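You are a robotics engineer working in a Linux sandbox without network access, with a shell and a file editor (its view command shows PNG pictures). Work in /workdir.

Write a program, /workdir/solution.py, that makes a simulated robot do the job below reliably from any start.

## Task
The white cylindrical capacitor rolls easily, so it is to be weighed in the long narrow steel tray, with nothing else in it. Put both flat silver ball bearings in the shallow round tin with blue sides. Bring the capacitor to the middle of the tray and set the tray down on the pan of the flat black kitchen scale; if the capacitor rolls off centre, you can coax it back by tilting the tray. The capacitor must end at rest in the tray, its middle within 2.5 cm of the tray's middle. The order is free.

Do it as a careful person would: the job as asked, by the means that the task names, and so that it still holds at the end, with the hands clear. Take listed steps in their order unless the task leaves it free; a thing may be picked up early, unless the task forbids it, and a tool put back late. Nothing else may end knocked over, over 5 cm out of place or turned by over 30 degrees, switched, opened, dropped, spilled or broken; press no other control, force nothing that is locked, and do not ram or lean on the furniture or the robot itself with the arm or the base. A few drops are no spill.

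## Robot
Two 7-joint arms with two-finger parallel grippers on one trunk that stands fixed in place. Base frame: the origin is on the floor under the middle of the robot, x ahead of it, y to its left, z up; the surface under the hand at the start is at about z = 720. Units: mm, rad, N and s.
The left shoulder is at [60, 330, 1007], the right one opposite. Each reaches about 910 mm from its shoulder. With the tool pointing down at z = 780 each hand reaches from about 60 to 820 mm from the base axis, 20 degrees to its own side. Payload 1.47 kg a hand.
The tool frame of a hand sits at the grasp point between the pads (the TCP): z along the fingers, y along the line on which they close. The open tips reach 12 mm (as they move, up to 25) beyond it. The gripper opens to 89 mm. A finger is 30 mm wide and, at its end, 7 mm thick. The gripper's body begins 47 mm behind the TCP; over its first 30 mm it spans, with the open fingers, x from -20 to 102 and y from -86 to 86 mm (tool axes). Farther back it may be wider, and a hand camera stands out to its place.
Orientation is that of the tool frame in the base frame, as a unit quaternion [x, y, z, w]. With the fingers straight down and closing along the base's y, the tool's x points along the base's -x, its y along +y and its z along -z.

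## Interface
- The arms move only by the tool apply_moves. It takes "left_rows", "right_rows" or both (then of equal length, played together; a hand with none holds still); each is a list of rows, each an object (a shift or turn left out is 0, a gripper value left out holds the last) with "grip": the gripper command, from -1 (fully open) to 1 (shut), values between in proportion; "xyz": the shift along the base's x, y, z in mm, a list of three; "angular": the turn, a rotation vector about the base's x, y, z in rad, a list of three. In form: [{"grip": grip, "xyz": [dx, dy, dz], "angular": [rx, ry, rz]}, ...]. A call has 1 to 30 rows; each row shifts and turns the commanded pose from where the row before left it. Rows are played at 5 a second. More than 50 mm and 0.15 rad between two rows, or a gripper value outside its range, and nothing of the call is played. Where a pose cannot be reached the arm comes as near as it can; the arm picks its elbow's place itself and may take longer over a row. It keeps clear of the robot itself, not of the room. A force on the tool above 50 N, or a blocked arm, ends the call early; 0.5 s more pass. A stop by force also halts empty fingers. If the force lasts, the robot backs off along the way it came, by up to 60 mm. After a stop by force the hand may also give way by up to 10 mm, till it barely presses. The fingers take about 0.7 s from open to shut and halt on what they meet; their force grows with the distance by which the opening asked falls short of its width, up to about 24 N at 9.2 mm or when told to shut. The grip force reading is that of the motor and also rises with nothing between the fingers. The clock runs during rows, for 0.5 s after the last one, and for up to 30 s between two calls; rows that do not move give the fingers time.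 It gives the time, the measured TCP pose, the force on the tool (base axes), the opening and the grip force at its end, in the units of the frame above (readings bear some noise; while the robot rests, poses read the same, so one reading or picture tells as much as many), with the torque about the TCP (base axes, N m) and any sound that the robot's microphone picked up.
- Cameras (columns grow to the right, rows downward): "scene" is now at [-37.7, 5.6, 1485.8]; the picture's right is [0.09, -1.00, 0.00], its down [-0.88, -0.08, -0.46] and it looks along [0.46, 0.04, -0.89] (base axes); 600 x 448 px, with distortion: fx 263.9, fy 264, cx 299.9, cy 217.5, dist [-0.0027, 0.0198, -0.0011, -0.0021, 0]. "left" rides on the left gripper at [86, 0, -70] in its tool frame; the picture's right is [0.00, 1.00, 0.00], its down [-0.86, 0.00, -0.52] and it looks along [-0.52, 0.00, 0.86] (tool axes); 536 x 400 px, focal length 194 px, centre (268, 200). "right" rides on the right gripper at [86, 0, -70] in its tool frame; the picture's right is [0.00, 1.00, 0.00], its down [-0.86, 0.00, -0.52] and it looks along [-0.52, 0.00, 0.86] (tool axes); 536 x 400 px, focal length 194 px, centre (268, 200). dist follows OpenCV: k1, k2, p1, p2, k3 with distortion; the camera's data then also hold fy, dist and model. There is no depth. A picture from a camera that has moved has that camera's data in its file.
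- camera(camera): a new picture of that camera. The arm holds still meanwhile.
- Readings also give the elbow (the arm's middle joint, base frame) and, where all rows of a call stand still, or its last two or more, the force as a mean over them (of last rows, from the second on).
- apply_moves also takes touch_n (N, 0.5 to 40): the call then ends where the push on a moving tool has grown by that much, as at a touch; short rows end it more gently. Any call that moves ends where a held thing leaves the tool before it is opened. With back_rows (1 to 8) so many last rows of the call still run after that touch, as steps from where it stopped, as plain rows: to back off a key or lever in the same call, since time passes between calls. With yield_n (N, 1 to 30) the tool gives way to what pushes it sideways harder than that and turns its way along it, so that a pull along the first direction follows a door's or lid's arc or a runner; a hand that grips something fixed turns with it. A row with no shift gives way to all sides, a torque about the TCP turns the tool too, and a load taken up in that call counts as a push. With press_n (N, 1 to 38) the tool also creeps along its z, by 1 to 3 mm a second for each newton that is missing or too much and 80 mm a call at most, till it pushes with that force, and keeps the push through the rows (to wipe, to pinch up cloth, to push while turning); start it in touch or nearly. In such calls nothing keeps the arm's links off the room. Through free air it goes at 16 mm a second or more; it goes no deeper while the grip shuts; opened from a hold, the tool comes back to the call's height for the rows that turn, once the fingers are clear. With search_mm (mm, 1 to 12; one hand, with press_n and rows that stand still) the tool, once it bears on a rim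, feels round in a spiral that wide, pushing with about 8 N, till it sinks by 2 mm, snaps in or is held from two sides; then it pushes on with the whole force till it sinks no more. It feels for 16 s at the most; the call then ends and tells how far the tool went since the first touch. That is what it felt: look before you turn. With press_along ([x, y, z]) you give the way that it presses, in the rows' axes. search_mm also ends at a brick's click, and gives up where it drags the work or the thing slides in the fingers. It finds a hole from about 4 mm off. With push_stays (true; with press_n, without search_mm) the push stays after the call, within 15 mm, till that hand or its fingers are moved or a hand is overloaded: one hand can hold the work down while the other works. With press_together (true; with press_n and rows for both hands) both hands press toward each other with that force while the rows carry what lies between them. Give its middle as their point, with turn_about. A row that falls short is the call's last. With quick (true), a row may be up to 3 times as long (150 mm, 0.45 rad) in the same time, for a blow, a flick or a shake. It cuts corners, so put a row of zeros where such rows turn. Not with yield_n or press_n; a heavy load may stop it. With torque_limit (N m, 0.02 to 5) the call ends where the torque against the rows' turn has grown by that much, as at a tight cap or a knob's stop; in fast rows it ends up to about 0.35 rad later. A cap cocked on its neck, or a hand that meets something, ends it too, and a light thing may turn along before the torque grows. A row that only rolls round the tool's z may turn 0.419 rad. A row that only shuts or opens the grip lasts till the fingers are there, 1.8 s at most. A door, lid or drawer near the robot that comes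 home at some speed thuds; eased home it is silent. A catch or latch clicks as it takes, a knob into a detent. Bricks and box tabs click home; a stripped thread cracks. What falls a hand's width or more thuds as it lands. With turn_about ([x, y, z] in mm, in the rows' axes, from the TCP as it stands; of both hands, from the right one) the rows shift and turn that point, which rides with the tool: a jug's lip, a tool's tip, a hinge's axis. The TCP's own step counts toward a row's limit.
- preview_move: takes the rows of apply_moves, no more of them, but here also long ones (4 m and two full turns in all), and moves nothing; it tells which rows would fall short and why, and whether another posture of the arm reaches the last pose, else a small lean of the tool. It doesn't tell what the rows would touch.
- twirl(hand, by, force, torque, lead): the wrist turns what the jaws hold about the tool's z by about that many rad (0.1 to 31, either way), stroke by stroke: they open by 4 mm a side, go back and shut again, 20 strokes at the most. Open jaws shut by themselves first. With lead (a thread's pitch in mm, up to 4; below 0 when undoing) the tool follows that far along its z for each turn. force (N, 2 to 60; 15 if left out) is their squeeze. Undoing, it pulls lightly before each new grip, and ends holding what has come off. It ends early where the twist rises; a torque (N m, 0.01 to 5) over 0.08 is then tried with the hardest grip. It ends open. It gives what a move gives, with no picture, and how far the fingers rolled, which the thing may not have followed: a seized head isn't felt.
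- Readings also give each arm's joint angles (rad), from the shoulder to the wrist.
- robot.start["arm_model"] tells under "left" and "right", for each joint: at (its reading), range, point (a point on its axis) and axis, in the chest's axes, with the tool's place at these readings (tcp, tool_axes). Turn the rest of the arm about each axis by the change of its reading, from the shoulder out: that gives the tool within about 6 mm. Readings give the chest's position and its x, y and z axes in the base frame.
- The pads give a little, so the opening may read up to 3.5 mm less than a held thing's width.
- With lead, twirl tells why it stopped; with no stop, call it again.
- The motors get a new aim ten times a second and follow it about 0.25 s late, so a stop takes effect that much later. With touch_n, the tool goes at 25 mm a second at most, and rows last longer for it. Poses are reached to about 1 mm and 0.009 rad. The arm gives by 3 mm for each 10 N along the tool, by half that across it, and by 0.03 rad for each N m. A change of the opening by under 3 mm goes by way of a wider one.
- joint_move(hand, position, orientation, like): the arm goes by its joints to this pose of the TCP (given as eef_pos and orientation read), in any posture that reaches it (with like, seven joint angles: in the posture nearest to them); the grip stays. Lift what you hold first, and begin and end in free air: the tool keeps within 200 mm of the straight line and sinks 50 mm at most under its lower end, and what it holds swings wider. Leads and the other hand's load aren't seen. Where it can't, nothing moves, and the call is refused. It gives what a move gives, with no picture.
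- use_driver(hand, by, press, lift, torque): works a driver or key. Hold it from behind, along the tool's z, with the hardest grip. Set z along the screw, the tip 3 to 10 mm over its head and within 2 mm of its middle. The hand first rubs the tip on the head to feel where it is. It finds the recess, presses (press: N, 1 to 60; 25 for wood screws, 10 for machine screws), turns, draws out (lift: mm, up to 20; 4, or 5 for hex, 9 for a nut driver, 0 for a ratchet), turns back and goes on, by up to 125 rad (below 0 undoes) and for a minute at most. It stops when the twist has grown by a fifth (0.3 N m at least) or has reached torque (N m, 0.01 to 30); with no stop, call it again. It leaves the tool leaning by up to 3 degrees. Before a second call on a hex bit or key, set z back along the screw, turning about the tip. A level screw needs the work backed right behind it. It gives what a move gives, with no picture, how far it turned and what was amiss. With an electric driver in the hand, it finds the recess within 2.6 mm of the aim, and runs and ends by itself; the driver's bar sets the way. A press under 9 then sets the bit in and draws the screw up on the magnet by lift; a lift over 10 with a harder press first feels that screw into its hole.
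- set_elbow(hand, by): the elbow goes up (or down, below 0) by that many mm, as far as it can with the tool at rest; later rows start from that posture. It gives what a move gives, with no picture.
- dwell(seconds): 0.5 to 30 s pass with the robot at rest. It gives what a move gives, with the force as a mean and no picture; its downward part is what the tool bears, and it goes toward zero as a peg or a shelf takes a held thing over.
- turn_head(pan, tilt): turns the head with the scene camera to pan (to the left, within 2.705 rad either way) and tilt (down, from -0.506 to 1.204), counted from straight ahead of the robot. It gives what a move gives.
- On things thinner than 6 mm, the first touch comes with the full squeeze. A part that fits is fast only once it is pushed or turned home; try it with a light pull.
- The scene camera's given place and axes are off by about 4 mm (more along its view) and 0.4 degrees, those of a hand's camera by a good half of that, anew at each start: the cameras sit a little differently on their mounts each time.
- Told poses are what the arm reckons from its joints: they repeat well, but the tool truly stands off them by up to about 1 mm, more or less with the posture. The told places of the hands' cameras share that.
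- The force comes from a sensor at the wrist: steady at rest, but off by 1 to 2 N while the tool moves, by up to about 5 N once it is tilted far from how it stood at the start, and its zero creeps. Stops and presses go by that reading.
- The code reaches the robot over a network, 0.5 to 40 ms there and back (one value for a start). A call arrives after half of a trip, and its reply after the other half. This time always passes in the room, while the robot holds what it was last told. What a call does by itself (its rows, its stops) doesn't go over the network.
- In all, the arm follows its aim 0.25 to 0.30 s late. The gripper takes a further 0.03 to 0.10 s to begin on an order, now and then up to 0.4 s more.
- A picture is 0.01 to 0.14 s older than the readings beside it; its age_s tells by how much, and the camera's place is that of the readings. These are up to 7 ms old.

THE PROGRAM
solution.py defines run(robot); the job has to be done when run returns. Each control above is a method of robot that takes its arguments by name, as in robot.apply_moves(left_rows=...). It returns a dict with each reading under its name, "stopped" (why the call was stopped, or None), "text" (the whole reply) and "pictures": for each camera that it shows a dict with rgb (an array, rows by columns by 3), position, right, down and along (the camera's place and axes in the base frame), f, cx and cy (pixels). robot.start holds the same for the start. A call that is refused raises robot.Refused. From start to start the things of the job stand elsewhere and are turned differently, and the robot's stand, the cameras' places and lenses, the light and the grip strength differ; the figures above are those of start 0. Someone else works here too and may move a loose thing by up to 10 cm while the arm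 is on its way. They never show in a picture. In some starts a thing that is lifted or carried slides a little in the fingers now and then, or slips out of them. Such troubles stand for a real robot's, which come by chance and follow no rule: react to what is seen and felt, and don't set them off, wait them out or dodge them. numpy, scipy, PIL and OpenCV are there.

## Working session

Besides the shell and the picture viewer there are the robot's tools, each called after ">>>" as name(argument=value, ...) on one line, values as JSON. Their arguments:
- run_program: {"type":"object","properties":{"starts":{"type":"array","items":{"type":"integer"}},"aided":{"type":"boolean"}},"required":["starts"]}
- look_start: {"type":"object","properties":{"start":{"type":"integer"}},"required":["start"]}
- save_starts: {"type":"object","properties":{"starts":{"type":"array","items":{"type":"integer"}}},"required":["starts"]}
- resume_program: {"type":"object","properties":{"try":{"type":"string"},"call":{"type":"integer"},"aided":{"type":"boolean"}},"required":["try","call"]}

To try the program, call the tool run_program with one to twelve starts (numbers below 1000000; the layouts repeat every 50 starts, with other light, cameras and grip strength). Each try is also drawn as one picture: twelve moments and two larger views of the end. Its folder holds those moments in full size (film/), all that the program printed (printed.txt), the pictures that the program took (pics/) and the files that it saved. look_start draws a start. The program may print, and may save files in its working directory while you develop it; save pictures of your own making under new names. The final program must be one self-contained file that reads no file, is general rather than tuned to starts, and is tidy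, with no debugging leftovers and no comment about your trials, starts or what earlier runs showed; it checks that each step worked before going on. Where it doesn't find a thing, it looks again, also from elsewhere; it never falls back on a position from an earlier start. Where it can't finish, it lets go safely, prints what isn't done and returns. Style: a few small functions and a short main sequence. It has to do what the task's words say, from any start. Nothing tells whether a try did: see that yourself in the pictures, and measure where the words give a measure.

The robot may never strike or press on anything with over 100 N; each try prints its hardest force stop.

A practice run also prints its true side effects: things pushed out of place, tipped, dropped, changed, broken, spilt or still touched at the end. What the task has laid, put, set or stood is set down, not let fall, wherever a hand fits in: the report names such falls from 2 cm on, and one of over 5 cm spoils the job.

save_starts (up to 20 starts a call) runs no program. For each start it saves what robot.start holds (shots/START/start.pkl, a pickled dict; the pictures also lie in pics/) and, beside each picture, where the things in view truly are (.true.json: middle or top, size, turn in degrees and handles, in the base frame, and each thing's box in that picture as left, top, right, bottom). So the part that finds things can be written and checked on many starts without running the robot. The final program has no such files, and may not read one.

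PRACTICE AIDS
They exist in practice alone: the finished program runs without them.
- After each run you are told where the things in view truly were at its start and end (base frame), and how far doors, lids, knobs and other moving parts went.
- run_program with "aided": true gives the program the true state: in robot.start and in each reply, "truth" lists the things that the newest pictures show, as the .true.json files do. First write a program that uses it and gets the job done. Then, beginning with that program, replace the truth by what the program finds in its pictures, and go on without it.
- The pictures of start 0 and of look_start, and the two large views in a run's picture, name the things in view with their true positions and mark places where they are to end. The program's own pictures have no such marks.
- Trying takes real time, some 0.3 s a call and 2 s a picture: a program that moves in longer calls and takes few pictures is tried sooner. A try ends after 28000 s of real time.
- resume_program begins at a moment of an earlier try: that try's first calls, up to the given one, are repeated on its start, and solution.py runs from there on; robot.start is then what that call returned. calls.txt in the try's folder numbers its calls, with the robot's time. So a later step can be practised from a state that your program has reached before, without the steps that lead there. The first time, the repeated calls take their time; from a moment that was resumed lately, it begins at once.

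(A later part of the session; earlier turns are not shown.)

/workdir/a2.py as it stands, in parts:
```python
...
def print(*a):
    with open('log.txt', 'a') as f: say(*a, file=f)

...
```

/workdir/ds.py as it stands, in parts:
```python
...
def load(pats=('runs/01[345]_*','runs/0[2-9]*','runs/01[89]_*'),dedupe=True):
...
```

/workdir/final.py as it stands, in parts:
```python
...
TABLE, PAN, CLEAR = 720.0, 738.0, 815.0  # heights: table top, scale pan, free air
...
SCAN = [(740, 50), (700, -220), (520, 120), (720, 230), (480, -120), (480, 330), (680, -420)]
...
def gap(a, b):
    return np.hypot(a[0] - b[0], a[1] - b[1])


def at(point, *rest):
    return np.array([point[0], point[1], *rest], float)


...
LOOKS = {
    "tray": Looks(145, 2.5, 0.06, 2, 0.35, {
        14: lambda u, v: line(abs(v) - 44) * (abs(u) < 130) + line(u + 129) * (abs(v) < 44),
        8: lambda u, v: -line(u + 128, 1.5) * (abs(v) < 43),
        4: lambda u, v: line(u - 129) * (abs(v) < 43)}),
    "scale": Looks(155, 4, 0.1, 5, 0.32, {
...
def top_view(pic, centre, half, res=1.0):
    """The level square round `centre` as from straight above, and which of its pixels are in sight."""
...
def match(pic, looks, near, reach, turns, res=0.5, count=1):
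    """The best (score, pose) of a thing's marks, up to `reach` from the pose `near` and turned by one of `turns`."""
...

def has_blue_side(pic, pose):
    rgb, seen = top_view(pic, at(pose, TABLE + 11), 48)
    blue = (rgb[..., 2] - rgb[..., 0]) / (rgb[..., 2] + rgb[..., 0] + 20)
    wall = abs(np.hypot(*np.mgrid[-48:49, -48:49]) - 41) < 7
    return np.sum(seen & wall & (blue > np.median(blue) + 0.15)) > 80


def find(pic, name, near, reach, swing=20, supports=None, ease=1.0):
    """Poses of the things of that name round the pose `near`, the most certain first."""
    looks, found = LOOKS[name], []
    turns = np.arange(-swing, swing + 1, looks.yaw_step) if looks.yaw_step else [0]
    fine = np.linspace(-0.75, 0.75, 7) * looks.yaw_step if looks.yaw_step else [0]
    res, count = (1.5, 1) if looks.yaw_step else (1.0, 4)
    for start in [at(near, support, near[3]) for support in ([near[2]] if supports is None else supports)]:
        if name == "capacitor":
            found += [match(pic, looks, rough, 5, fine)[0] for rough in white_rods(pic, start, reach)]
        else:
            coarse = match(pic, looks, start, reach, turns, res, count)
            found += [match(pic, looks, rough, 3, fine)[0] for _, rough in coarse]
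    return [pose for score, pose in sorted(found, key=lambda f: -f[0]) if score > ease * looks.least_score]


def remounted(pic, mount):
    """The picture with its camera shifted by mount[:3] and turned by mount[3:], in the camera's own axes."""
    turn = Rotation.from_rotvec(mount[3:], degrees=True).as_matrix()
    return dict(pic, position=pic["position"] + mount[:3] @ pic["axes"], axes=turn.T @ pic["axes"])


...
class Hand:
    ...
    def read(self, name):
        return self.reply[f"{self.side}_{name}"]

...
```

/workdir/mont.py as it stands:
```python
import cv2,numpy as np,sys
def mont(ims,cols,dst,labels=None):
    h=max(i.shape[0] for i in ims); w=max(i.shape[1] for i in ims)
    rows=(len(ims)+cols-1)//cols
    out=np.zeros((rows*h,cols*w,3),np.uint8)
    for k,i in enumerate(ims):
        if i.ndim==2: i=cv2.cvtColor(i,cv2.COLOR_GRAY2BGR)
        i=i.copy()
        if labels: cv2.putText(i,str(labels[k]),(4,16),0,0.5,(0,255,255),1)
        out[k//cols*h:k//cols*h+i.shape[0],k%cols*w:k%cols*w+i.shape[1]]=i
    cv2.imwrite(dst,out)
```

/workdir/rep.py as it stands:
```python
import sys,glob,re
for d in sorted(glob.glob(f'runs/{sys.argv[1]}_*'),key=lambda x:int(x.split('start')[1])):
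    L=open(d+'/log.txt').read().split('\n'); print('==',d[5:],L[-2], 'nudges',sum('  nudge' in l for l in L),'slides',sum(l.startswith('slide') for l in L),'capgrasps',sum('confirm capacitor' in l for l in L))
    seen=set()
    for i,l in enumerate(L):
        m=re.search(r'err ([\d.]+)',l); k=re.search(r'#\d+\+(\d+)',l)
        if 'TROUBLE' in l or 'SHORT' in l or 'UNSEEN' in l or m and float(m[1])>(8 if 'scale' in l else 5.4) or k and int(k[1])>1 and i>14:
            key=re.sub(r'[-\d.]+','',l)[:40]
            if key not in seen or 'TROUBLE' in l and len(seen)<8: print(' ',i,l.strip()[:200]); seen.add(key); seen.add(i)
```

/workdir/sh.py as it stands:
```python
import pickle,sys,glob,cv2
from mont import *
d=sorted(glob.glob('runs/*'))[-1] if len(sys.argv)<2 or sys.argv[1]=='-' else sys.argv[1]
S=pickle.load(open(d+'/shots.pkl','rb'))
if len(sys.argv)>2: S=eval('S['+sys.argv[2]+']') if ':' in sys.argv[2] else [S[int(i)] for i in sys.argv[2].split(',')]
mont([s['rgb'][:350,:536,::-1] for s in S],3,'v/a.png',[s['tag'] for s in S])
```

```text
truly, at the start (base frame, mm): ball bearing middle [720.0, 100.0, 727.0], turned 90.0 degrees; shallow liner tin middle [439.0, 189.0, 731.0], turned -50.0 degrees; ball bearing middle [720.0, 40.0, 727.0], turned 90.0 degrees; new fan capacitor middle [711.0, 221.0, 734.0], turned 90.0 degrees; steel iron tray top [720.0, 120.0, 722.0], turned 90.0 degrees; steel iron tray middle [720.0, 120.0, 727.0], turned 90.0 degrees; kitchen scale pan top [702.0, -170.0, 738.0], turned 90.0 degrees; fan rotor middle [320.0, 269.0, 743.0], turned 90.0 degrees; motor shell middle [320.0, -110.0, 734.0], turned 90.0 degrees; rewound round stator middle [320.0, 30.0, 738.0], turned 90.0 degrees; steel varnish cup middle [535.0, -130.0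, 751.0], turned 90.0 degrees; insulation film square middle [507.0, 378.0, 720.0], its own corners [[522.0, 372.0, 720.0], [514.0, 393.0, 720.0], [492.0, 385.0, 720.0], [500.0, 363.0, 720.0]], 100% lying open; insulation film square middle [545.0, 370.0, 720.0], its own corners [[550.0, 354.0, 720.0], [561.0, 374.0, 720.0], [540.0, 386.0, 720.0], [529.0, 366.0, 720.0]], 100% lying open; insulation film square middle [507.0, 414.0, 720.0], its own corners [[523.0, 413.0, 720.0], [509.0, 431.0, 720.0], [490.0, 416.0, 720.0], [504.0, 398.0, 720.0]], 100% lying open; open varnish tin middle [535.0, -240.0, 763.0], turned 90.0 degrees; wiping rag middle [534.0, 23.0, 723.0], its own corners [[595.0, -40.0, 723.0], [584.0, 88.0, 723.0], [476.0, 85.0, 724.0], [487.0, -43.0, 723.0]], 100% lying open
truly, at the end (base frame, mm): ball bearing middle [429.0, 169.0, 729.0], turned 162.0 degrees; shallow liner tin middle [438.0, 186.0, 731.0], turned -51.0 degrees; ball bearing middle [447.0, 202.0, 729.0], turned 5.0 degrees; new fan capacitor middle [701.0, -166.0, 752.0], turned 91.0 degrees; steel iron tray top [703.0, -166.0, 740.0], turned 90.0 degrees; steel iron tray middle [703.0, -166.0, 745.0], turned 90.0 degrees; kitchen scale pan top [702.0, -170.0, 738.0], turned 90.0 degrees; insulation film square middle [545.0, 406.0, 720.0], its own corners [[554.0, 392.0, 720.0], [559.0, 415.0, 720.0], [536.0, 420.0, 720.0], [531.0, 398.0, 720.0]], 100% lying open; insulation film square middle [545.0, 370.0, 720.0], its own corners [[550.0, 354.0, 720.0], [561.0, 374.0, 720.0], [540.0, 386.0, 720.0], [529.0, 366.0, 720.0]], 100% lying open; insulation film square middle [545.0, 442.0, 720.0], its own corners [[558.0, 432.0, 720.0], [556.0, 455.0, 720.0], [532.0, 453.0, 720.0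], [534.0, 430.0, 720.0]], 100% lying open; insulation film square middle [507.0, 414.0, 720.0], its own corners [[523.0, 413.0, 720.0], [509.0, 431.0, 720.0], [490.0, 416.0, 720.0], [504.0, 398.0, 720.0]], 100% lying open; insulation film square middle [507.0, 378.0, 720.0], its own corners [[522.0, 372.0, 720.0], [514.0, 393.0, 720.0], [492.0, 385.0, 720.0], [500.0, 363.0, 720.0]], 100% lying open; insulation film square middle [507.0, 450.0, 720.0], its own corners [[523.0, 453.0, 720.0], [504.0, 467.0, 720.0], [491.0, 447.0, 720.0], [509.0, 434.0, 720.0]], 100% lying open; open varnish tin middle [535.0, -240.0, 763.0], turned 90.0 degrees; pressboard terminal plate middle [710.0, -370.0, 722.0], turned 90.0 degrees; small motor rotor middle [731.0, 504.0, 740.0], turned 152.0 degrees
truly, parts that move: kitchen scale tare button slides from 0 (shut) to 2 (open) mm: -0 at the start, -0 to -0 on the way, -0 at the end
Done.

start 139: the program ran to its end; ended at 387 s after 225 calls; force stops 0; side effects: none; picture: runs/043_start139/film.png
truly, at the start (base frame, mm): ball bearing middle [720.0, 50.0, 727.0], turned 90.0 degrees; shallow liner tin middle [425.0, 123.0, 731.0], turned -117.0 degrees; ball bearing middle [720.0, -10.0, 727.0], turned 90.0 degrees; new fan capacitor middle [711.0, 171.0, 734.0], turned 90.0 degrees; steel iron tray top [720.0, 70.0, 722.0], turned 90.0 degrees; steel iron tray middle [720.0, 70.0, 727.0], turned 90.0 degrees; kitchen scale pan top [702.0, -220.0, 738.0], turned 90.0 degrees; steel varnish cup middle [535.0, -180.0, 751.0], turned 90.0 degrees; open varnish tin middle [535.0, -290.0, 763.0], turned 90.0 degrees; kitchen scale middle [720.0, -220.0, 729.0], turned 90.0 degrees; wiping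 rag middle [534.0, -27.0, 723.0], its own corners [[595.0, -90.0, 723.0], [584.0, 38.0, 723.0], [476.0, 35.0, 724.0], [487.0, -93.0, 723.0]], 100% lying open; fan rotor middle [320.0, 219.0, 743.0], turned 90.0 degrees; fibre slot wedge middle [508.0, 189.0, 721.0], turned 104.0 degrees; kitchen scale tare button middle [806.0, -165.0, 739.0], slid to -0.0 (shut 0.0, open 2.0); fibre slot wedge middle [527.0, 185.0, 721.0], turned 96.0 degrees; fibre slot wedge middle [546.0, 189.0, 721.0], turned 88.0 degrees
truly, at the end (base frame, mm): ball bearing middle [413.0, 108.0, 729.0], turned 174.0 degrees; shallow liner tin middle [424.0, 122.0, 731.0], turned -117.0 degrees; ball bearing middle [436.0, 137.0, 729.0], turned -6.0 degrees; new fan capacitor middle [698.0, -221.0, 753.0], turned 100.0 degrees; steel iron tray top [702.0, -220.0, 740.0], turned 100.0 degrees; steel iron tray middle [702.0, -220.0, 745.0], turned 100.0 degrees; kitchen scale pan top [702.0, -220.0, 738.0], turned 90.0 degrees; open varnish tin middle [535.0, -290.0, 763.0], turned 90.0 degrees; insulation film square middle [545.0, 392.0, 720.0], its own corners [[558.0, 382.0, 720.0], [556.0, 405.0, 720.0], [532.0, 403.0, 720.0], [534.0, 380.0, 720.0]], 100% lying open; insulation film square middle [545.0, 356.0, 720.0], its own corners [[554.0, 342.0, 720.0], [559.0, 365.0, 720.0], [536.0, 370.0, 720.0], [531.0, 348.0, 720.0]], 100% lying open; insulation film square middle [507.0, 400.0, 720.0], its own corners [[523.0, 403.0, 720.0], [504.0, 417.0, 720.0], [491.0, 397.0, 720.0], [509.0, 384.0, 720.0]], 100% lying open; insulation film square middle [507.0, 364.0, 720.0], its own corners [[523.0, 363.0, 720.0], [509.0, 381.0, 720.0], [490.0, 366.0, 720.0], [504.0, 348.0, 720.0]], 100%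 lying open; insulation film square middle [545.0, 320.0, 720.0], its own corners [[550.0, 304.0, 720.0], [561.0, 324.0, 720.0], [540.0, 336.0, 720.0], [529.0, 316.0, 720.0]], 100% lying open; insulation film square middle [507.0, 328.0, 720.0], its own corners [[522.0, 322.0, 720.0], [514.0, 343.0, 720.0], [492.0, 335.0, 720.0], [500.0, 313.0, 720.0]], 100% lying open; bearing cup middle [615.0, 528.0, 728.0], turned 90.0 degrees; pressboard terminal plate middle [710.0, -420.0, 722.0], turned 90.0 degrees
truly, parts that move: kitchen scale tare button slides from 0 (shut) to 2 (open) mm: -0 at the start, -0 to -0 on the way, -0 at the end; vice jaw slides from 0 (shut) to 80 (open) mm: 0 at the start, 0 to 0 on the way, 0 at the end
Done.

start 141: the program ran to its end; ended at 439 s after 245 calls; force stops 0; side effects: none; picture: runs/043_start141/film.png
truly, at the start (base frame, mm): ball bearing middle [772.0, 27.0, 727.0], turned 104.0 degrees; shallow liner tin middle [523.0, 106.0, 731.0], turned -88.0 degrees; ball bearing middle [786.0, -31.0, 727.0], turned 104.0 degrees; new fan capacitor middle [734.0, 142.0, 734.0], turned 104.0 degrees; steel iron tray top [767.0, 46.0, 722.0], turned 104.0 degrees; steel iron tray middle [767.0, 46.0, 727.0], turned 104.0 degrees; kitchen scale pan top [702.0, -220.0, 738.0], turned 90.0 degrees; open varnish tin middle [535.0, -290.0, 763.0], turned 90.0 degrees; steel varnish cup middle [535.0, -180.0, 751.0], turned 90.0 degrees; fibre slot wedge middle [508.0, 189.0, 721.0], turned 104.0 degrees; fibre slot wedge middle [527.0, 185.0, 721.0], turned 96.0 degrees; fibre slot wedge middle [546.0, 189.0, 721.0], turned 88.0 degrees; kitchen scale middle [720.0, -220.0, 729.0], turned 90.0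 degrees; insulation film square middle [507.0, 328.0, 720.0], its own corners [[522.0, 322.0, 720.0], [514.0, 343.0, 720.0], [492.0, 335.0, 720.0], [500.0, 313.0, 720.0]], 100% lying open; fibre slot wedge middle [565.0, 185.0, 721.0], turned 80.0 degrees; insulation film square middle [545.0, 320.0, 720.0], its own corners [[550.0, 304.0, 720.0], [561.0, 324.0, 720.0], [540.0, 336.0, 720.0], [529.0, 316.0, 720.0]], 100% lying open
truly, at the end (base frame, mm): ball bearing middle [513.0, 92.0, 729.0], turned -173.0 degrees; shallow liner tin middle [525.0, 106.0, 731.0], turned -90.0 degrees; ball bearing middle [538.0, 119.0, 729.0], turned -12.0 degrees; new fan capacitor middle [698.0, -227.0, 753.0], turned 82.0 degrees; steel iron tray top [704.0, -230.0, 740.0], turned 82.0 degrees; steel iron tray middle [704.0, -230.0, 745.0], turned 82.0 degrees; kitchen scale pan top [704.0, -230.0, 738.0], turned 83.0 degrees; open varnish tin middle [535.0, -290.0, 763.0], turned 90.0 degrees; insulation film square middle [545.0, 392.0, 720.0], its own corners [[558.0, 382.0, 720.0], [556.0, 405.0, 720.0], [532.0, 403.0, 720.0], [534.0, 380.0, 720.0]], 100% lying open; insulation film square middle [545.0, 356.0, 720.0], its own corners [[554.0, 342.0, 720.0], [559.0, 365.0, 720.0], [536.0, 370.0, 720.0], [531.0, 348.0, 720.0]], 100% lying open; insulation film square middle [507.0, 400.0, 720.0], its own corners [[523.0, 403.0, 720.0], [504.0, 417.0, 720.0], [491.0, 397.0, 720.0], [509.0, 384.0, 720.0]], 100% lying open; insulation film square middle [507.0, 364.0, 720.0], its own corners [[523.0, 363.0, 720.0], [509.0, 381.0, 720.0], [490.0, 366.0, 720.0], [504.0, 348.0, 720.0]], 100% lying open; insulation film square middle [545.0, 320.0, 720.0], its own corners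 [[550.0, 304.0, 720.0], [561.0, 324.0, 720.0], [540.0, 336.0, 720.0], [529.0, 316.0, 720.0]], 100% lying open; insulation film square middle [507.0, 328.0, 720.0], its own corners [[522.0, 322.0, 720.0], [514.0, 343.0, 720.0], [492.0, 335.0, 720.0], [500.0, 313.0, 720.0]], 100% lying open; bearing cup middle [615.0, 528.0, 728.0], turned 90.0 degrees; pressboard terminal plate middle [710.0, -420.0, 722.0], turned 90.0 degrees
truly, parts that move: kitchen scale tare button slides from 0 (shut) to 2 (open) mm: -0 at the start, -0 to -0 on the way, -0 at the end; vice jaw slides from 0 (shut) to 80 (open) mm: 0 at the start, 0 to 0 on the way, 0 at the end
Done.

start 145: the program ran to its end; ended at 418 s after 244 calls; force stops 0; side effects: none; picture: runs/043_start145/film.png
truly, at the start (base frame, mm): ball bearing middle [695.0, 53.0, 727.0], turned 109.0 degrees; shallow liner tin middle [432.0, 144.0, 731.0], turned -119.0 degrees; ball bearing middle [715.0, -3.0, 727.0], turned 109.0 degrees; new fan capacitor middle [648.0, 165.0, 734.0], turned 109.0 degrees; steel iron tray top [689.0, 72.0, 722.0], turned 109.0 degrees; steel iron tray middle [689.0, 72.0, 727.0], turned 109.0 degrees; kitchen scale pan top [702.0, -220.0, 738.0], turned 90.0 degrees; steel varnish cup middle [535.0, -180.0, 751.0], turned 90.0 degrees; open varnish tin middle [535.0, -290.0, 763.0], turned 90.0 degrees; kitchen scale middle [720.0, -220.0, 729.0], turned 90.0 degrees; fibre slot wedge middle [508.0, 189.0, 721.0], turned 104.0 degrees; fibre slot wedge middle [527.0, 185.0, 721.0], turned 96.0 degrees; kitchen scale tare button middle [806.0, -165.0, 739.0], slid to -0.0 (shut 0.0, open 2.0); wiping rag middle [534.0, -27.0, 723.0], its own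 corners [[595.0, -90.0, 723.0], [584.0, 38.0, 723.0], [476.0, 35.0, 724.0], [487.0, -93.0, 723.0]], 100% lying open; insulation film square middle [507.0, 328.0, 720.0], its own corners [[522.0, 322.0, 720.0], [514.0, 343.0, 720.0], [492.0, 335.0, 720.0], [500.0, 313.0, 720.0]], 100% lying open; insulation film square middle [545.0, 320.0, 720.0], its own corners [[550.0, 304.0, 720.0], [561.0, 324.0, 720.0], [540.0, 336.0, 720.0], [529.0, 316.0, 720.0]], 100% lying open
truly, at the end (base frame, mm): ball bearing middle [419.0, 128.0, 729.0], turned -164.0 degrees; shallow liner tin middle [431.0, 143.0, 731.0], turned -119.0 degrees; ball bearing middle [443.0, 157.0, 729.0], turned 12.0 degrees; new fan capacitor middle [702.0, -220.0, 753.0], turned 100.0 degrees; steel iron tray top [704.0, -220.0, 740.0], turned 100.0 degrees; steel iron tray middle [704.0, -220.0, 745.0], turned 100.0 degrees; kitchen scale pan top [702.0, -220.0, 738.0], turned 90.0 degrees; open varnish tin middle [535.0, -290.0, 763.0], turned 90.0 degrees; insulation film square middle [545.0, 392.0, 720.0], its own corners [[558.0, 382.0, 720.0], [556.0, 405.0, 720.0], [532.0, 403.0, 720.0], [534.0, 380.0, 720.0]], 100% lying open; insulation film square middle [545.0, 356.0, 720.0], its own corners [[554.0, 342.0, 720.0], [559.0, 365.0, 720.0], [536.0, 370.0, 720.0], [531.0, 348.0, 720.0]], 100% lying open; insulation film square middle [507.0, 400.0, 720.0], its own corners [[523.0, 403.0, 720.0], [504.0, 417.0, 720.0], [491.0, 397.0, 720.0], [509.0, 384.0, 720.0]], 100% lying open; insulation film square middle [507.0, 364.0, 720.0], its own corners [[523.0, 363.0, 720.0], [509.0, 381.0, 720.0], [490.0, 366.0, 720.0], [504.0, 348.0, 720.0]], 100% lying open; insulation film square middle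 [545.0, 320.0, 720.0], its own corners [[550.0, 304.0, 720.0], [561.0, 324.0, 720.0], [540.0, 336.0, 720.0], [529.0, 316.0, 720.0]], 100% lying open; insulation film square middle [507.0, 328.0, 720.0], its own corners [[522.0, 322.0, 720.0], [514.0, 343.0, 720.0], [492.0, 335.0, 720.0], [500.0, 313.0, 720.0]], 100% lying open; bearing cup middle [615.0, 528.0, 728.0], turned 90.0 degrees; pressboard terminal plate middle [710.0, -420.0, 722.0], turned 90.0 degrees
truly, parts that move: kitchen scale tare button slides from 0 (shut) to 2 (open) mm: -0 at the start, -0 to -0 on the way, -0 at the end; vice jaw slides from 0 (shut) to 80 (open) mm: 0 at the start, 0 to 0 on the way, 0 at the end
Done.

start 146: the program ran to its end; ended at 384 s after 217 calls; force stops 0; side effects: none; picture: runs/043_start146/film.png
truly, at the start (base frame, mm): ball bearing middle [748.0, 46.0, 727.0], turned 117.0 degrees; shallow liner tin middle [504.0, 109.0, 731.0], turned -135.0 degrees; ball bearing middle [776.0, -8.0, 727.0], turned 117.0 degrees; new fan capacitor middle [685.0, 149.0, 734.0], turned 117.0 degrees; steel iron tray top [739.0, 63.0, 722.0], turned 117.0 degrees; steel iron tray middle [739.0, 63.0, 727.0], turned 117.0 degrees; kitchen scale pan top [702.0, -220.0, 738.0], turned 90.0 degrees; steel varnish cup middle [535.0, -180.0, 751.0], turned 90.0 degrees; open varnish tin middle [535.0, -290.0, 763.0], turned 90.0 degrees; kitchen scale middle [720.0, -220.0, 729.0], turned 90.0 degrees; fan rotor middle [320.0, 219.0, 743.0], turned 90.0 degrees; fibre slot wedge middle [508.0, 189.0, 721.0], turned 104.0 degrees; fibre slot wedge middle [527.0, 185.0, 721.0], turned 96.0 degrees; fibre slot wedge middle [546.0, 189.0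, 721.0], turned 88.0 degrees; wiping rag middle [534.0, -27.0, 723.0], its own corners [[595.0, -90.0, 723.0], [584.0, 38.0, 723.0], [476.0, 35.0, 724.0], [487.0, -93.0, 723.0]], 100% lying open; kitchen scale tare button middle [806.0, -165.0, 739.0], slid to -0.0 (shut 0.0, open 2.0)
truly, at the end (base frame, mm): ball bearing middle [492.0, 91.0, 729.0], turned -178.0 degrees; shallow liner tin middle [503.0, 107.0, 731.0], turned -136.0 degrees; ball bearing middle [512.0, 121.0, 729.0], turned 21.0 degrees; new fan capacitor middle [712.0, -215.0, 753.0], turned 90.0 degrees; steel iron tray top [703.0, -219.0, 740.0], turned 91.0 degrees; steel iron tray middle [703.0, -219.0, 745.0], turned 91.0 degrees; kitchen scale pan top [702.0, -220.0, 738.0], turned 90.0 degrees; open varnish tin middle [535.0, -290.0, 763.0], turned 90.0 degrees; insulation film square middle [545.0, 392.0, 720.0], its own corners [[558.0, 382.0, 720.0], [556.0, 405.0, 720.0], [532.0, 403.0, 720.0], [534.0, 380.0, 720.0]], 100% lying open; insulation film square middle [545.0, 356.0, 720.0], its own corners [[554.0, 342.0, 720.0], [559.0, 365.0, 720.0], [536.0, 370.0, 720.0], [531.0, 348.0, 720.0]], 100% lying open; insulation film square middle [507.0, 400.0, 720.0], its own corners [[523.0, 403.0, 720.0], [504.0, 417.0, 720.0], [491.0, 397.0, 720.0], [509.0, 384.0, 720.0]], 100% lying open; insulation film square middle [507.0, 364.0, 720.0], its own corners [[523.0, 363.0, 720.0], [509.0, 381.0, 720.0], [490.0, 366.0, 720.0], [504.0, 348.0, 720.0]], 100% lying open; insulation film square middle [545.0, 320.0, 720.0], its own corners [[550.0, 304.0, 720.0], [561.0, 324.0, 720.0], [540.0, 336.0, 720.0], [529.0, 316.0, 720.0]], 100% lying open; insulation film square middle [507.0,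 328.0, 720.0], its own corners [[522.0, 322.0, 720.0], [514.0, 343.0, 720.0], [492.0, 335.0, 720.0], [500.0, 313.0, 720.0]], 100% lying open; bearing cup middle [615.0, 528.0, 728.0], turned 90.0 degrees; pressboard terminal plate middle [710.0, -420.0, 722.0], turned 90.0 degrees
truly, parts that move: kitchen scale tare button slides from 0 (shut) to 2 (open) mm: -0 at the start, -0 to -0 on the way, -0 at the end
Done.

start 148: the program ran to its end; ended at 427 s after 246 calls; force stops 0; side effects: none; picture: runs/043_start148/film.png
truly, at the start (base frame, mm): ball bearing middle [756.0, 65.0, 727.0], turned 45.0 degrees; shallow liner tin middle [554.0, 98.0, 731.0], turned 119.0 degrees; ball bearing middle [713.0, 23.0, 727.0], turned 45.0 degrees; new fan capacitor middle [836.0, 157.0, 734.0], turned 45.0 degrees; steel iron tray top [770.0, 79.0, 722.0], turned 45.0 degrees; steel iron tray middle [770.0, 79.0, 727.0], turned 45.0 degrees; kitchen scale pan top [702.0, -220.0, 738.0], turned 90.0 degrees; fibre slot wedge middle [508.0, 189.0, 721.0], turned 104.0 degrees; fibre slot wedge middle [527.0, 185.0, 721.0], turned 96.0 degrees; fibre slot wedge middle [546.0, 189.0, 721.0], turned 88.0 degrees; fibre slot wedge middle [565.0, 185.0, 721.0], turned 80.0 degrees; insulation film square middle [507.0, 328.0, 720.0], its own corners [[522.0, 322.0, 720.0], [514.0, 343.0, 720.0], [492.0, 335.0, 720.0], [500.0, 313.0, 720.0]], 100% lying open; insulation film square middle [545.0, 320.0, 720.0], its own corners [[550.0, 304.0, 720.0], [561.0, 324.0, 720.0], [540.0, 336.0, 720.0], [529.0, 316.0, 720.0]], 100% lying open; fan rotor middle [320.0, 219.0, 743.0], turned 90.0 degrees; insulation film square middle [507.0,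 364.0, 720.0], its own corners [[523.0, 363.0, 720.0], [509.0, 381.0, 720.0], [490.0, 366.0, 720.0], [504.0, 348.0, 720.0]], 100% lying open; insulation film square middle [545.0, 356.0, 720.0], its own corners [[554.0, 342.0, 720.0], [559.0, 365.0, 720.0], [536.0, 370.0, 720.0], [531.0, 348.0, 720.0]], 100% lying open
truly, at the end (base frame, mm): ball bearing middle [542.0, 78.0, 729.0], turned 112.0 degrees; shallow liner tin middle [552.0, 94.0, 731.0], turned 119.0 degrees; ball bearing middle [563.0, 108.0, 729.0], turned -47.0 degrees; new fan capacitor middle [707.0, -216.0, 753.0], turned 90.0 degrees; steel iron tray top [702.0, -216.0, 740.0], turned 90.0 degrees; steel iron tray middle [702.0, -216.0, 745.0], turned 90.0 degrees; kitchen scale pan top [702.0, -220.0, 738.0], turned 90.0 degrees; open varnish tin middle [535.0, -290.0, 763.0], turned 90.0 degrees; insulation film square middle [545.0, 392.0, 720.0], its own corners [[558.0, 382.0, 720.0], [556.0, 405.0, 720.0], [532.0, 403.0, 720.0], [534.0, 380.0, 720.0]], 100% lying open; insulation film square middle [545.0, 356.0, 720.0], its own corners [[554.0, 342.0, 720.0], [559.0, 365.0, 720.0], [536.0, 370.0, 720.0], [531.0, 348.0, 720.0]], 100% lying open; insulation film square middle [507.0, 400.0, 720.0], its own corners [[523.0, 403.0, 720.0], [504.0, 417.0, 720.0], [491.0, 397.0, 720.0], [509.0, 384.0, 720.0]], 100% lying open; insulation film square middle [507.0, 364.0, 720.0], its own corners [[523.0, 363.0, 720.0], [509.0, 381.0, 720.0], [490.0, 366.0, 720.0], [504.0, 348.0, 720.0]], 100% lying open; insulation film square middle [545.0, 320.0, 720.0], its own corners [[550.0, 304.0, 720.0], [561.0, 324.0, 720.0], [540.0, 336.0, 720.0], [529.0, 316.0, 720.0]], 100% lying open; insulation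 film square middle [507.0, 328.0, 720.0], its own corners [[522.0, 322.0, 720.0], [514.0, 343.0, 720.0], [492.0, 335.0, 720.0], [500.0, 313.0, 720.0]], 100% lying open; bearing cup middle [615.0, 528.0, 728.0], turned 90.0 degrees; pressboard terminal plate middle [710.0, -420.0, 722.0], turned 90.0 degrees
truly, parts that move: kitchen scale tare button slides from 0 (shut) to 2 (open) mm: -0 at the start, -0 to -0 on the way, -0 at the end
Done.
```

```bash
cd /workdir && cp final.py final_v6.py; python3 rep.py 043
```

```text
== 043_start130 cpu 57 pictures 57 nudges 2 slides 0 capgrasps 2
== 043_start131 cpu 63 pictures 60 nudges 2 slides 1 capgrasps 2
== 043_start132 cpu 69 pictures 63 nudges 2 slides 1 capgrasps 2
== 043_start135 cpu 87 pictures 73 nudges 2 slides 2 capgrasps 2
  70 TROUBLE tray_on_scale Trouble('stopped in row 5 (left hand): the held thing left the tool; the commanded pose is now the measured on
  76 search tray #49+1 [700.8,-54.4,729,91.5] err 10.6
== 043_start136 cpu 57 pictures 56 nudges 2 slides 0 capgrasps 2
== 043_start137 cpu 59 pictures 67 nudges 2 slides 0 capgrasps 2
  7 search tin #13+2 [526,-295,720,0] err 416.5
  18 TROUBLE bearings_in_tin Trouble('the tin is no longer where it was')
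== 043_start138 cpu 57 pictures 57 nudges 2 slides 0 capgrasps 2
== 043_start139 cpu 53 pictures 54 nudges 2 slides 0 capgrasps 1
== 043_start141 cpu 63 pictures 58 nudges 2 slides 0 capgrasps 2
  5 search tray #11+1 [767,53,720,-76] err 7.0
== 043_start145 cpu 56 pictures 57 nudges 2 slides 0 capgrasps 2
== 043_start146 cpu 52 pictures 52 nudges 2 slides 0 capgrasps 1
  9 search scale #15+1 [698.5,-211,720,-2.5] err 9.7
== 043_start148 cpu 65 pictures 59 nudges 2 slides 1 capgrasps 1
```

```bash
cd /workdir && sed -n 1,34p runs/043_start137/log.txt | cut -c1-190; echo ====; sed -n 1,12p runs/043_start141/log.txt | cut -c1-190; echo ...; grep -n -A22 'confirm tray' runs/043_start141/log.txt | cut -c1-200 | head -30; python3 sh.py runs/043_start137 13,14,15,16
```

```text
survey t=0
      true 0 {'bearing': '[727,68,727,0,0] [761,18,727,0,0]', 'tin': '[429,110,731,0,0]', 'capacitor': '[652,162,734,124,0]', 'tray': '[716,84,727,125,0]', 'scale': '[702,-220,738,0,0]'}
    search bearing #0+1 [762,20,720,0] err 2.2
  mount right [ 0.6   0.83 -0.81 -0.12  0.08 -0.11]
  mount left [ 0.83 -0.09 -1.11 -0.04  0.05  0.23]
    search tray #11+1 [718.5,81,720,-55.5] err 3.9
    search tray #12+1 [718.5,80,720,-55.5] err 4.7
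    search tin #13+2 [526,-295,720,0] err 416.5
    search tin #15+2 [545.5,-287,720,0] err 413.7
    search scale #17+1 [702.5,-212.5,720,-5] err 7.5
    search scale #18+1 [703,-218,720,0] err 2.2
bearings_in_tin t=96
    search tin #19+1 [540.5,-290,720,0] err 415.2
    search tray #20+1 [716,84.5,720,124.5] err 0.5
    search bearing #21+1 [727,68.5,720,124.5] err 0.5
    confirm bearing #22 [728,68,720,0] err 1.0
  seize right [5,3,8] [30,18,0] cost 18 dz -1.9 w 34.9 f 28.4 q [0.5, 1.2, 0.0]
      true 23 {'bearing': '[534,-351,760,0,0] [761,18,727,0,0]', 'capacitor': '[649,161,734,125,0]'}
  TROUBLE bearings_in_tin Trouble('the tin is no longer where it was')
let_go t=144
  release right [734.1,71.7,726.7] w 34.9 fz 0.3
bearings_in_tin t=152
      true 24 {'bearing': '[728,68,727,0,0] [761,18,727,0,0]'}
    search tin #24+5 [428.5,110,720,0] err 0.5
    search tin #29+1 [429,110.5,720,0] err 0.5
    search tray #30+1 [716,84.5,720,124.5] err 0.5
    search bearing #31+1 [728,68.5,720,124.5] err 0.5
    confirm bearing #32 [727.5,68.5,720,0] err 0.7
  seize left [7,-2,4] [-15,3,0] cost 3 dz -1.9 w 34.9 f 28.0 q [0.3, 1.2, 0.1]
      true 33 {'bearing': '[390,66,759,0,0] [761,18,727,0,0]'}
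    confirm tin #33 [429,110,720,0] err 0.0
  release left [426,107.5,724.6] w 34.9 fz 0.2
bearings_in_tin t=218
      true 34 {'bearing': '[422,103,729,0,0] [761,18,727,0,0]'}
====
survey t=0
      true 0 {'bearing': '[772,27,727,0,0] [786,-31,727,0,0]', 'tin': '[523,106,731,0,0]', 'capacitor': '[734,142,734,104,0]', 'tray': '[767,46,727,104,0]', 'scale': '[702,-220,738,0,0]'}
    search bearing #0+1 [772,30,720,0] err 3.0
  mount right [-0.12 -0.88 -1.03 -0.25  0.07  0.01]
  mount left [-0.7   0.67 -3.91 -0.05  0.25 -0.13]
    search tray #11+1 [767,53,720,-76] err 7.0
    search tray #12+1 [769,44,720,-76] err 2.8
    search tin #13+1 [523.5,107.5,720,0] err 1.6
    search tin #14+1 [523,107.5,720,0] err 1.5
    search scale #15+1 [702.5,-212.5,720,-2.5] err 7.5
    search scale #16+1 [702,-217.5,720,0] err 2.5
bearings_in_tin t=90
...
67:    confirm tray #46 [809,-17,720,110] err 2.2
68-  seize left [105,44,9] [-70,21,3] cost 29 dz -3.0 w 2.3 f 25.1 q [-0.0, 1.0, 0.5]; right [-129,-6,10] [20,27,-0] cost 27 dz 0.1 w 1.9 f 25.0 q [0.2, 1.3, -0.0]
69-  release left [674.9,-119.2,747.5] w 2.3 fz -2.5; right [693.3,-359.1,747.6] w 1.9 fz 0.5
70-tray_on_scale t=393
71-      true 47 {'capacitor': '[698,-227,753,82,0]', 'tray': '[704,-230,745,82,0]'}
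72-    search scale #47+1 [704.5,-229,720,-7.5] err 1.1
73-    search tray #48+1 [704.5,-230,738,82] err 0.5
74-capacitor_in_middle t=403
75-    search tray #49+1 [705,-229.5,738,82] err 1.1
76-    search capacitor #50+1 [699.3,-227.1,738,82.9] err 1.3
77-    search capacitor #51+1 [699.9,-227.1,738,82.9] err 1.9
78-bearings_in_tin t=413
79-    search tin #52+1 [525,108,720,0] err 2.0
80-tray_on_scale t=419
81-    search scale #53+1 [704,-229,720,-7.5] err 1.0
82-    search tray #54+1 [704.5,-230,738,82] err 0.5
83-capacitor_in_middle t=426
84-    search tray #55+1 [705,-230,738,82] err 1.0
85-    search capacitor #56+1 [699.9,-227.8,738,82.1] err 2.0
86-    search capacitor #57+1 [699.8,-227.3,738,83.1] err 1.8
87-cpu 63 pictures 58
```

View /workdir/v/a.png

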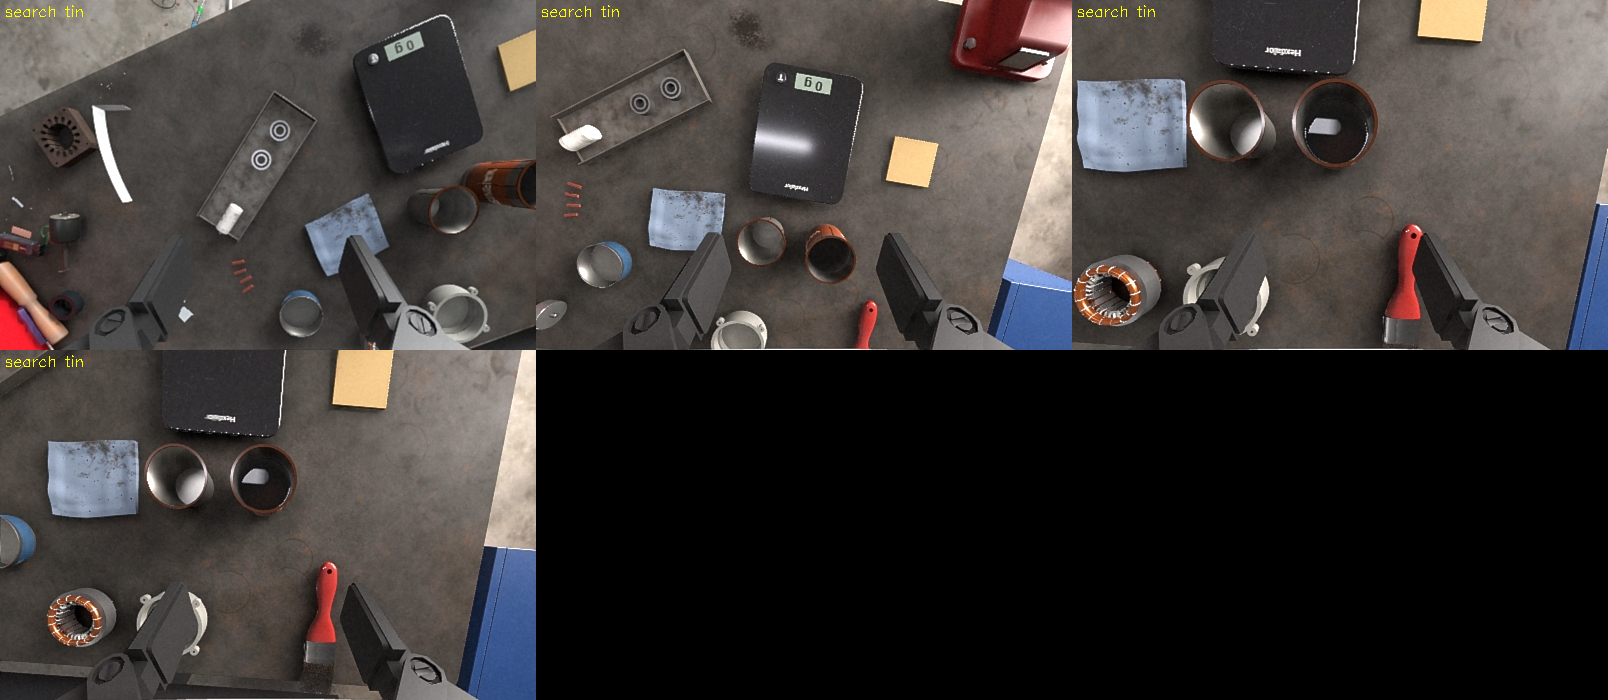

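```bash
cd /workdir && cat > r7.py <<'E'
from final import *
import pickle,glob,sys
from multiprocessing import Pool
def counts(pic,pose):
    rgb, seen = top_view(pic, at(pose, TABLE + 11), 48)
    bl=lambda c:(c[..., 2] - c[..., 0]) / (c[..., 2] + c[..., 0] + 20)
    blue=bl(rgb); wall = abs(np.hypot(*np.mgrid[-48:49, -48:49]) - 41) < 7
    ref=np.median(bl(np.float32(pic['rgb'])))
    return [int(np.sum(seen&wall&(blue>np.median(blue)+.15)))]+[int(np.sum(seen&wall&(blue>ref+t))) for t in (.15,.22,.3)]
def one(f):
    S=pickle.load(open(f,'rb')); out=[]
    tr=[t for s in S[:16] for t in (s.get('truth') or []) if t['name']=='shallow liner tin']
    if not tr: return out
    true=tr[0]['centre']
    for i,s in enumerate(S[:17]):
        if s['position'][2]<1000 or 'mount' not in s or i<11: continue
        pic=remounted(dict(s,axes=np.array([s['right'],s['down'],s['along']])),s['mount'])
        spot=min(SCAN,key=lambda p:gap(p,pic['position']))
        for score,rough in match(pic,LOOKS['tin'],at(spot,720,0),300,[0],1.0,6):
            score,pose=match(pic,LOOKS['tin'],rough,3,[0])[0]
            if score>0.27: out.append((f[5:-10],i,bool(gap(pose,true)<12),round(score,2),pose[:2].round().tolist(),counts(pic,pose)))
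    return out
if __name__=='__main__':
    fs=sorted(glob.glob('runs/0[234]*/shots.pkl'))
    with Pool(2) as P: R=sum(P.map(one,fs),[])
    pickle.dump(R,open('r7.pkl','wb'))
    T=[r for r in R if r[2]]; Fa=[r for r in R if not r[2]]
    print(len(fs),len(T),len(Fa))
    print('true score',np.percentile([r[3] for r in T],[0,5,25,50]))
    for k in range(4): print(k,'true',np.percentile([r[5][k] for r in T],[0,5,10,25,50]),'false',sorted(r[5][k] for r in Fa)[-8:])
    for r in sorted(Fa,key=lambda r:-r[3])[:8]: print(r)
    for r in sorted(Fa,key=lambda r:-r[5][2])[:5]: print(r)
    for r in sorted(T,key=lambda r:r[5][2])[:6]: print(r)
E
time python3 r7.py
```

```text
61 102 127
true score [0.27   0.3905 0.5    0.56  ]
0 true [  0.    0.    0.    0.  153.5] false [0, 0, 0, 0, 0, 0, 0, 0]
1 true [  0.     0.     0.     1.75 223.5 ] false [0, 0, 0, 0, 0, 0, 0, 0]
2 true [ 0.  0.  0.  0. 37.] false [0, 0, 0, 0, 0, 0, 0, 0]
3 true [0. 0. 0. 0. 0.] false [0, 0, 0, 0, 0, 0, 0, 0]
('021_start50', 13, False, 0.44, [544.0, -162.0], [0, 0, 0, 0])
('021_start53', 15, False, 0.42, [580.0, -295.0], [0, 0, 0, 0])
('021_start53', 12, False, 0.41, [580.0, -296.0], [0, 0, 0, 0])
('035_start33', 14, False, 0.41, [580.0, -293.0], [0, 0, 0, 0])
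('030_start100', 15, False, 0.4, [544.0, -164.0], [0, 0, 0, 0])
('043_start148', 11, False, 0.4, [516.0, -212.0], [0, 0, 0, 0])
('021_start69', 11, False, 0.39, [512.0, -219.0], [0, 0, 0, 0])
('037_start216', 14, False, 0.39, [578.0, -295.0], [0, 0, 0, 0])
('021_start50', 11, False, 0.31, [516.0, -155.0], [0, 0, 0, 0])
('021_start50', 12, False, 0.3, [524.0, -240.0], [0, 0, 0, 0])
('021_start50', 13, False, 0.44, [544.0, -162.0], [0, 0, 0, 0])
('021_start50', 15, False, 0.28, [516.0, -155.0], [0, 0, 0, 0])
('021_start53', 11, False, 0.28, [572.0, -214.0], [0, 0, 0, 0])
('021_start50', 13, True, 0.52, [450.0, 164.0], [0, 0, 0, 0])
('021_start53', 11, True, 0.48, [632.0, 112.0], [0, 0, 0, 0])
('021_start53', 14, True, 0.52, [632.0, 111.0], [0, 0, 0, 0])
('021_start63', 11, True, 0.46, [567.0, 95.0], [18, 69, 0, 0])
('021_start63', 14, True, 0.46, [566.0, 96.0], [22, 79, 0, 0])
('021_start66', 11, True, 0.66, [606.0, 107.0], [0, 7, 0, 0])
real	0m16.380s
user	0m13.035s
sys	0m4.519s
```

```bash
cd /workdir && python3 - <<'E'
s=open('r7.py').read()
s=s.replace("    for i,s in enumerate(S[:17]):","    PP=[remounted(dict(s,axes=np.array([s['right'],s['down'],s['along']])),s['mount']) for s in S[11:17] if 'mount' in s and s['tag']=='search tin' and s['position'][2]>1060]\n    if not PP: return out\n    for i,s in enumerate(S[:17]):")
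s=s.replace("counts(pic,pose)))","np.max([counts(p,pose) for p in PP],0).tolist()))").replace("(.15,.22,.3)","(.1,.15,.2)")
s=s.replace("key=lambda r:-r[3])[:8]","key=lambda r:-r[5][0])[:4]").replace("key=lambda r:r[5][2])[:6]","key=lambda r:r[5][2])[:10]")
open('r8.py','w').write(s)
E
python3 r8.py
```

```text
61 102 127
true score [0.27   0.3905 0.5    0.56  ]
0 true [104.  118.  156.  340.  714.5] false [1217, 1234, 1262, 1272, 1294, 1360, 1360, 1368]
1 true [351.   380.25 411.1  588.   982.5 ] false [0, 0, 0, 0, 0, 0, 0, 0]
2 true [145.   158.35 213.1  396.25 807.  ] false [0, 0, 0, 0, 0, 0, 0, 0]
3 true [ 48.    51.85 100.   254.   646.5 ] false [0, 0, 0, 0, 0, 0, 0, 0]
('021_start69', 16, False, 0.3, [526.0, -296.0], [1368, 0, 0, 0])
('029_start119', 14, False, 0.36, [526.0, -296.0], [1360, 0, 0, 0])
('030_start119', 14, False, 0.37, [525.0, -296.0], [1360, 0, 0, 0])
('021_start76', 14, False, 0.28, [511.0, -360.0], [1294, 0, 0, 0])
('021_start50', 11, False, 0.31, [516.0, -155.0], [0, 0, 0, 0])
('021_start50', 12, False, 0.3, [524.0, -240.0], [1201, 0, 0, 0])
('021_start50', 13, False, 0.44, [544.0, -162.0], [0, 0, 0, 0])
('021_start50', 15, False, 0.28, [516.0, -155.0], [0, 0, 0, 0])
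('021_start53', 11, False, 0.28, [572.0, -214.0], [0, 0, 0, 0])
('030_start104', 13, True, 0.49, [563.0, 91.0], [111, 385, 145, 48])
('030_start104', 15, True, 0.53, [563.0, 91.0], [111, 385, 145, 48])
('030_start104', 11, True, 0.51, [564.0, 90.0], [104, 379, 149, 48])
('029_start104', 13, True, 0.52, [562.0, 91.0], [118, 355, 153, 50])
('029_start104', 15, True, 0.52, [562.0, 91.0], [118, 355, 153, 50])
('029_start104', 11, True, 0.51, [562.0, 92.0], [115, 351, 158, 51])
('037_start204', 15, True, 0.62, [561.0, 92.0], [122, 380, 165, 68])
('037_start204', 13, True, 0.59, [561.0, 92.0], [120, 386, 167, 68])
('037_start204', 11, True, 0.6, [562.0, 92.0], [111, 379, 171, 70])
('043_start135', 15, True, 0.47, [588.0, 150.0], [156, 422, 211, 99])
```

```bash
cd /workdir && python3 - <<'E'
s=open('final.py').read()
old=s[s.index('def has_blue_side'):s.index('def find(')]
new='''def blueness(rgb):
    return (rgb[..., 2] - rgb[..., 0]) / (rgb[..., 2] + rgb[..., 0] + 20)


def has_blue_side(pic, pose):
    """Whether a round wall there is bluer than the picture as a whole, which has the camera's colour cast too."""
    rgb, seen = top_view(pic, at(pose, TABLE + 11), 48)
    wall = abs(np.hypot(*np.mgrid[-48:49, -48:49]) - 41) < 7
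    return np.sum(seen & wall & (blueness(rgb) > np.median(blueness(np.float32(pic["rgb"]))) + 0.12)) > 100


'''
open('final.py','w').write(s.replace(old,new))
E
sed -n 13,66p runs/043_start141/log.txt | grep -v "search scale\|search tin" | cut -c1-190
```

```text
    search tray #18+1 [766,48.5,720,104] err 2.7
    search bearing #19+1 [772,29.5,720,104] err 2.5
    confirm bearing #20 [772,28.5,720,0] err 1.5
  seize left [5,-3,8] [-30,18,-0] cost 18 dz -3.5 w 35.0 f 28.2 q [0.3, 1.2, 0.1]
      true 21 {'bearing': '[488,58,761,0,1] [786,-31,727,0,0]', 'capacitor': '[731,141,734,104,0]'}
    confirm tin #21 [523,107.5,720,0] err 1.5
  release left [520.2,103.5,729.4] w 35.0 fz 0.1
bearings_in_tin t=135
      true 22 {'bearing': '[516,98,729,0,0] [786,-31,727,0,0]'}
  nudge left -129 728.5
bearings_in_tin t=152
      true 23 {'bearing': '[510,90,729,0,0] [786,-31,727,0,0]'}
    search tray #24+1 [767,48.5,720,104] err 2.5
    search bearing #25+1 [786.5,-29,720,104] err 2.1
    confirm bearing #26 [786.5,-31.5,720,0] err 0.7
  seize right [5,3,8] [30,21,0] cost 21 dz -1.6 w 35.0 f 27.7 q [0.4, 1.2, 0.0]
      true 27 {'bearing': '[510,90,729,0,0] [498,162,759,0,0]'}
    confirm tin #27 [523,104,720,0] err 1.4
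  release right [530,106,741.8] w 35.0 fz 0.4
  nudge right 52 737.5
bearings_in_tin t=210
      true 28 {'bearing': '[513,92,729,0,0] [538,119,729,0,0]'}
tray_on_scale t=218
    search tray #30+1 [767,48.5,720,104] err 2.5
capacitor_in_middle t=230
    search tray #31+1 [767,48.5,720,104] err 2.5
    search capacitor #32+1 [731.7,142.8,720,103.7] err 2.0
    confirm capacitor #33 [731.9,143.6,720,103.7] err 2.8
  seize left [0,-4,7] [14,15,0] cost 31 dz -2.7 w 53.2 f 27.9 q [0.4, 0.9, -0.1]
  release left [771.1,49.7,725.7] w 52.8 fz 0.1
tray_on_scale t=262
      true 34 {'capacitor': '[768,49,735,104,0]', 'tray': '[808,-19,727,110,0]', 'scale': '[704,-230,738,0,0]'}
    search tray #35+1 [808,-17.5,720,110] err 1.5
    search tray #36+1 [808,-17.5,720,110] err 1.5
capacitor_in_middle t=282
    search tray #37+1 [808,-17.5,720,110] err 1.5
    search capacitor #38+1 [768.6,50.9,720,103.4] err 2.0
    confirm capacitor #39 [769.5,48.2,720,103.4] err 1.7
  seize right [0,-6,10] [13,27,-0] cost 43 dz 1.5 w 52.1 f 27.5 q [0.6, 1.2, -0.1]
  release right [814,-14.8,731.2] w 52.1 fz 1.1
tray_on_scale t=318
      true 40 {'capacitor': '[798,-20,735,110,0]'}
    search tray #41+1 [808.5,-17,720,110] err 2.1
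capacitor_in_middle t=329
    search tray #42+1 [808,-17.5,720,110] err 1.5
    search capacitor #43+1 [798.8,-18.6,720,109.5] err 1.6
    search capacitor #44+1 [799,-18.7,720,109.4] err 1.7
```

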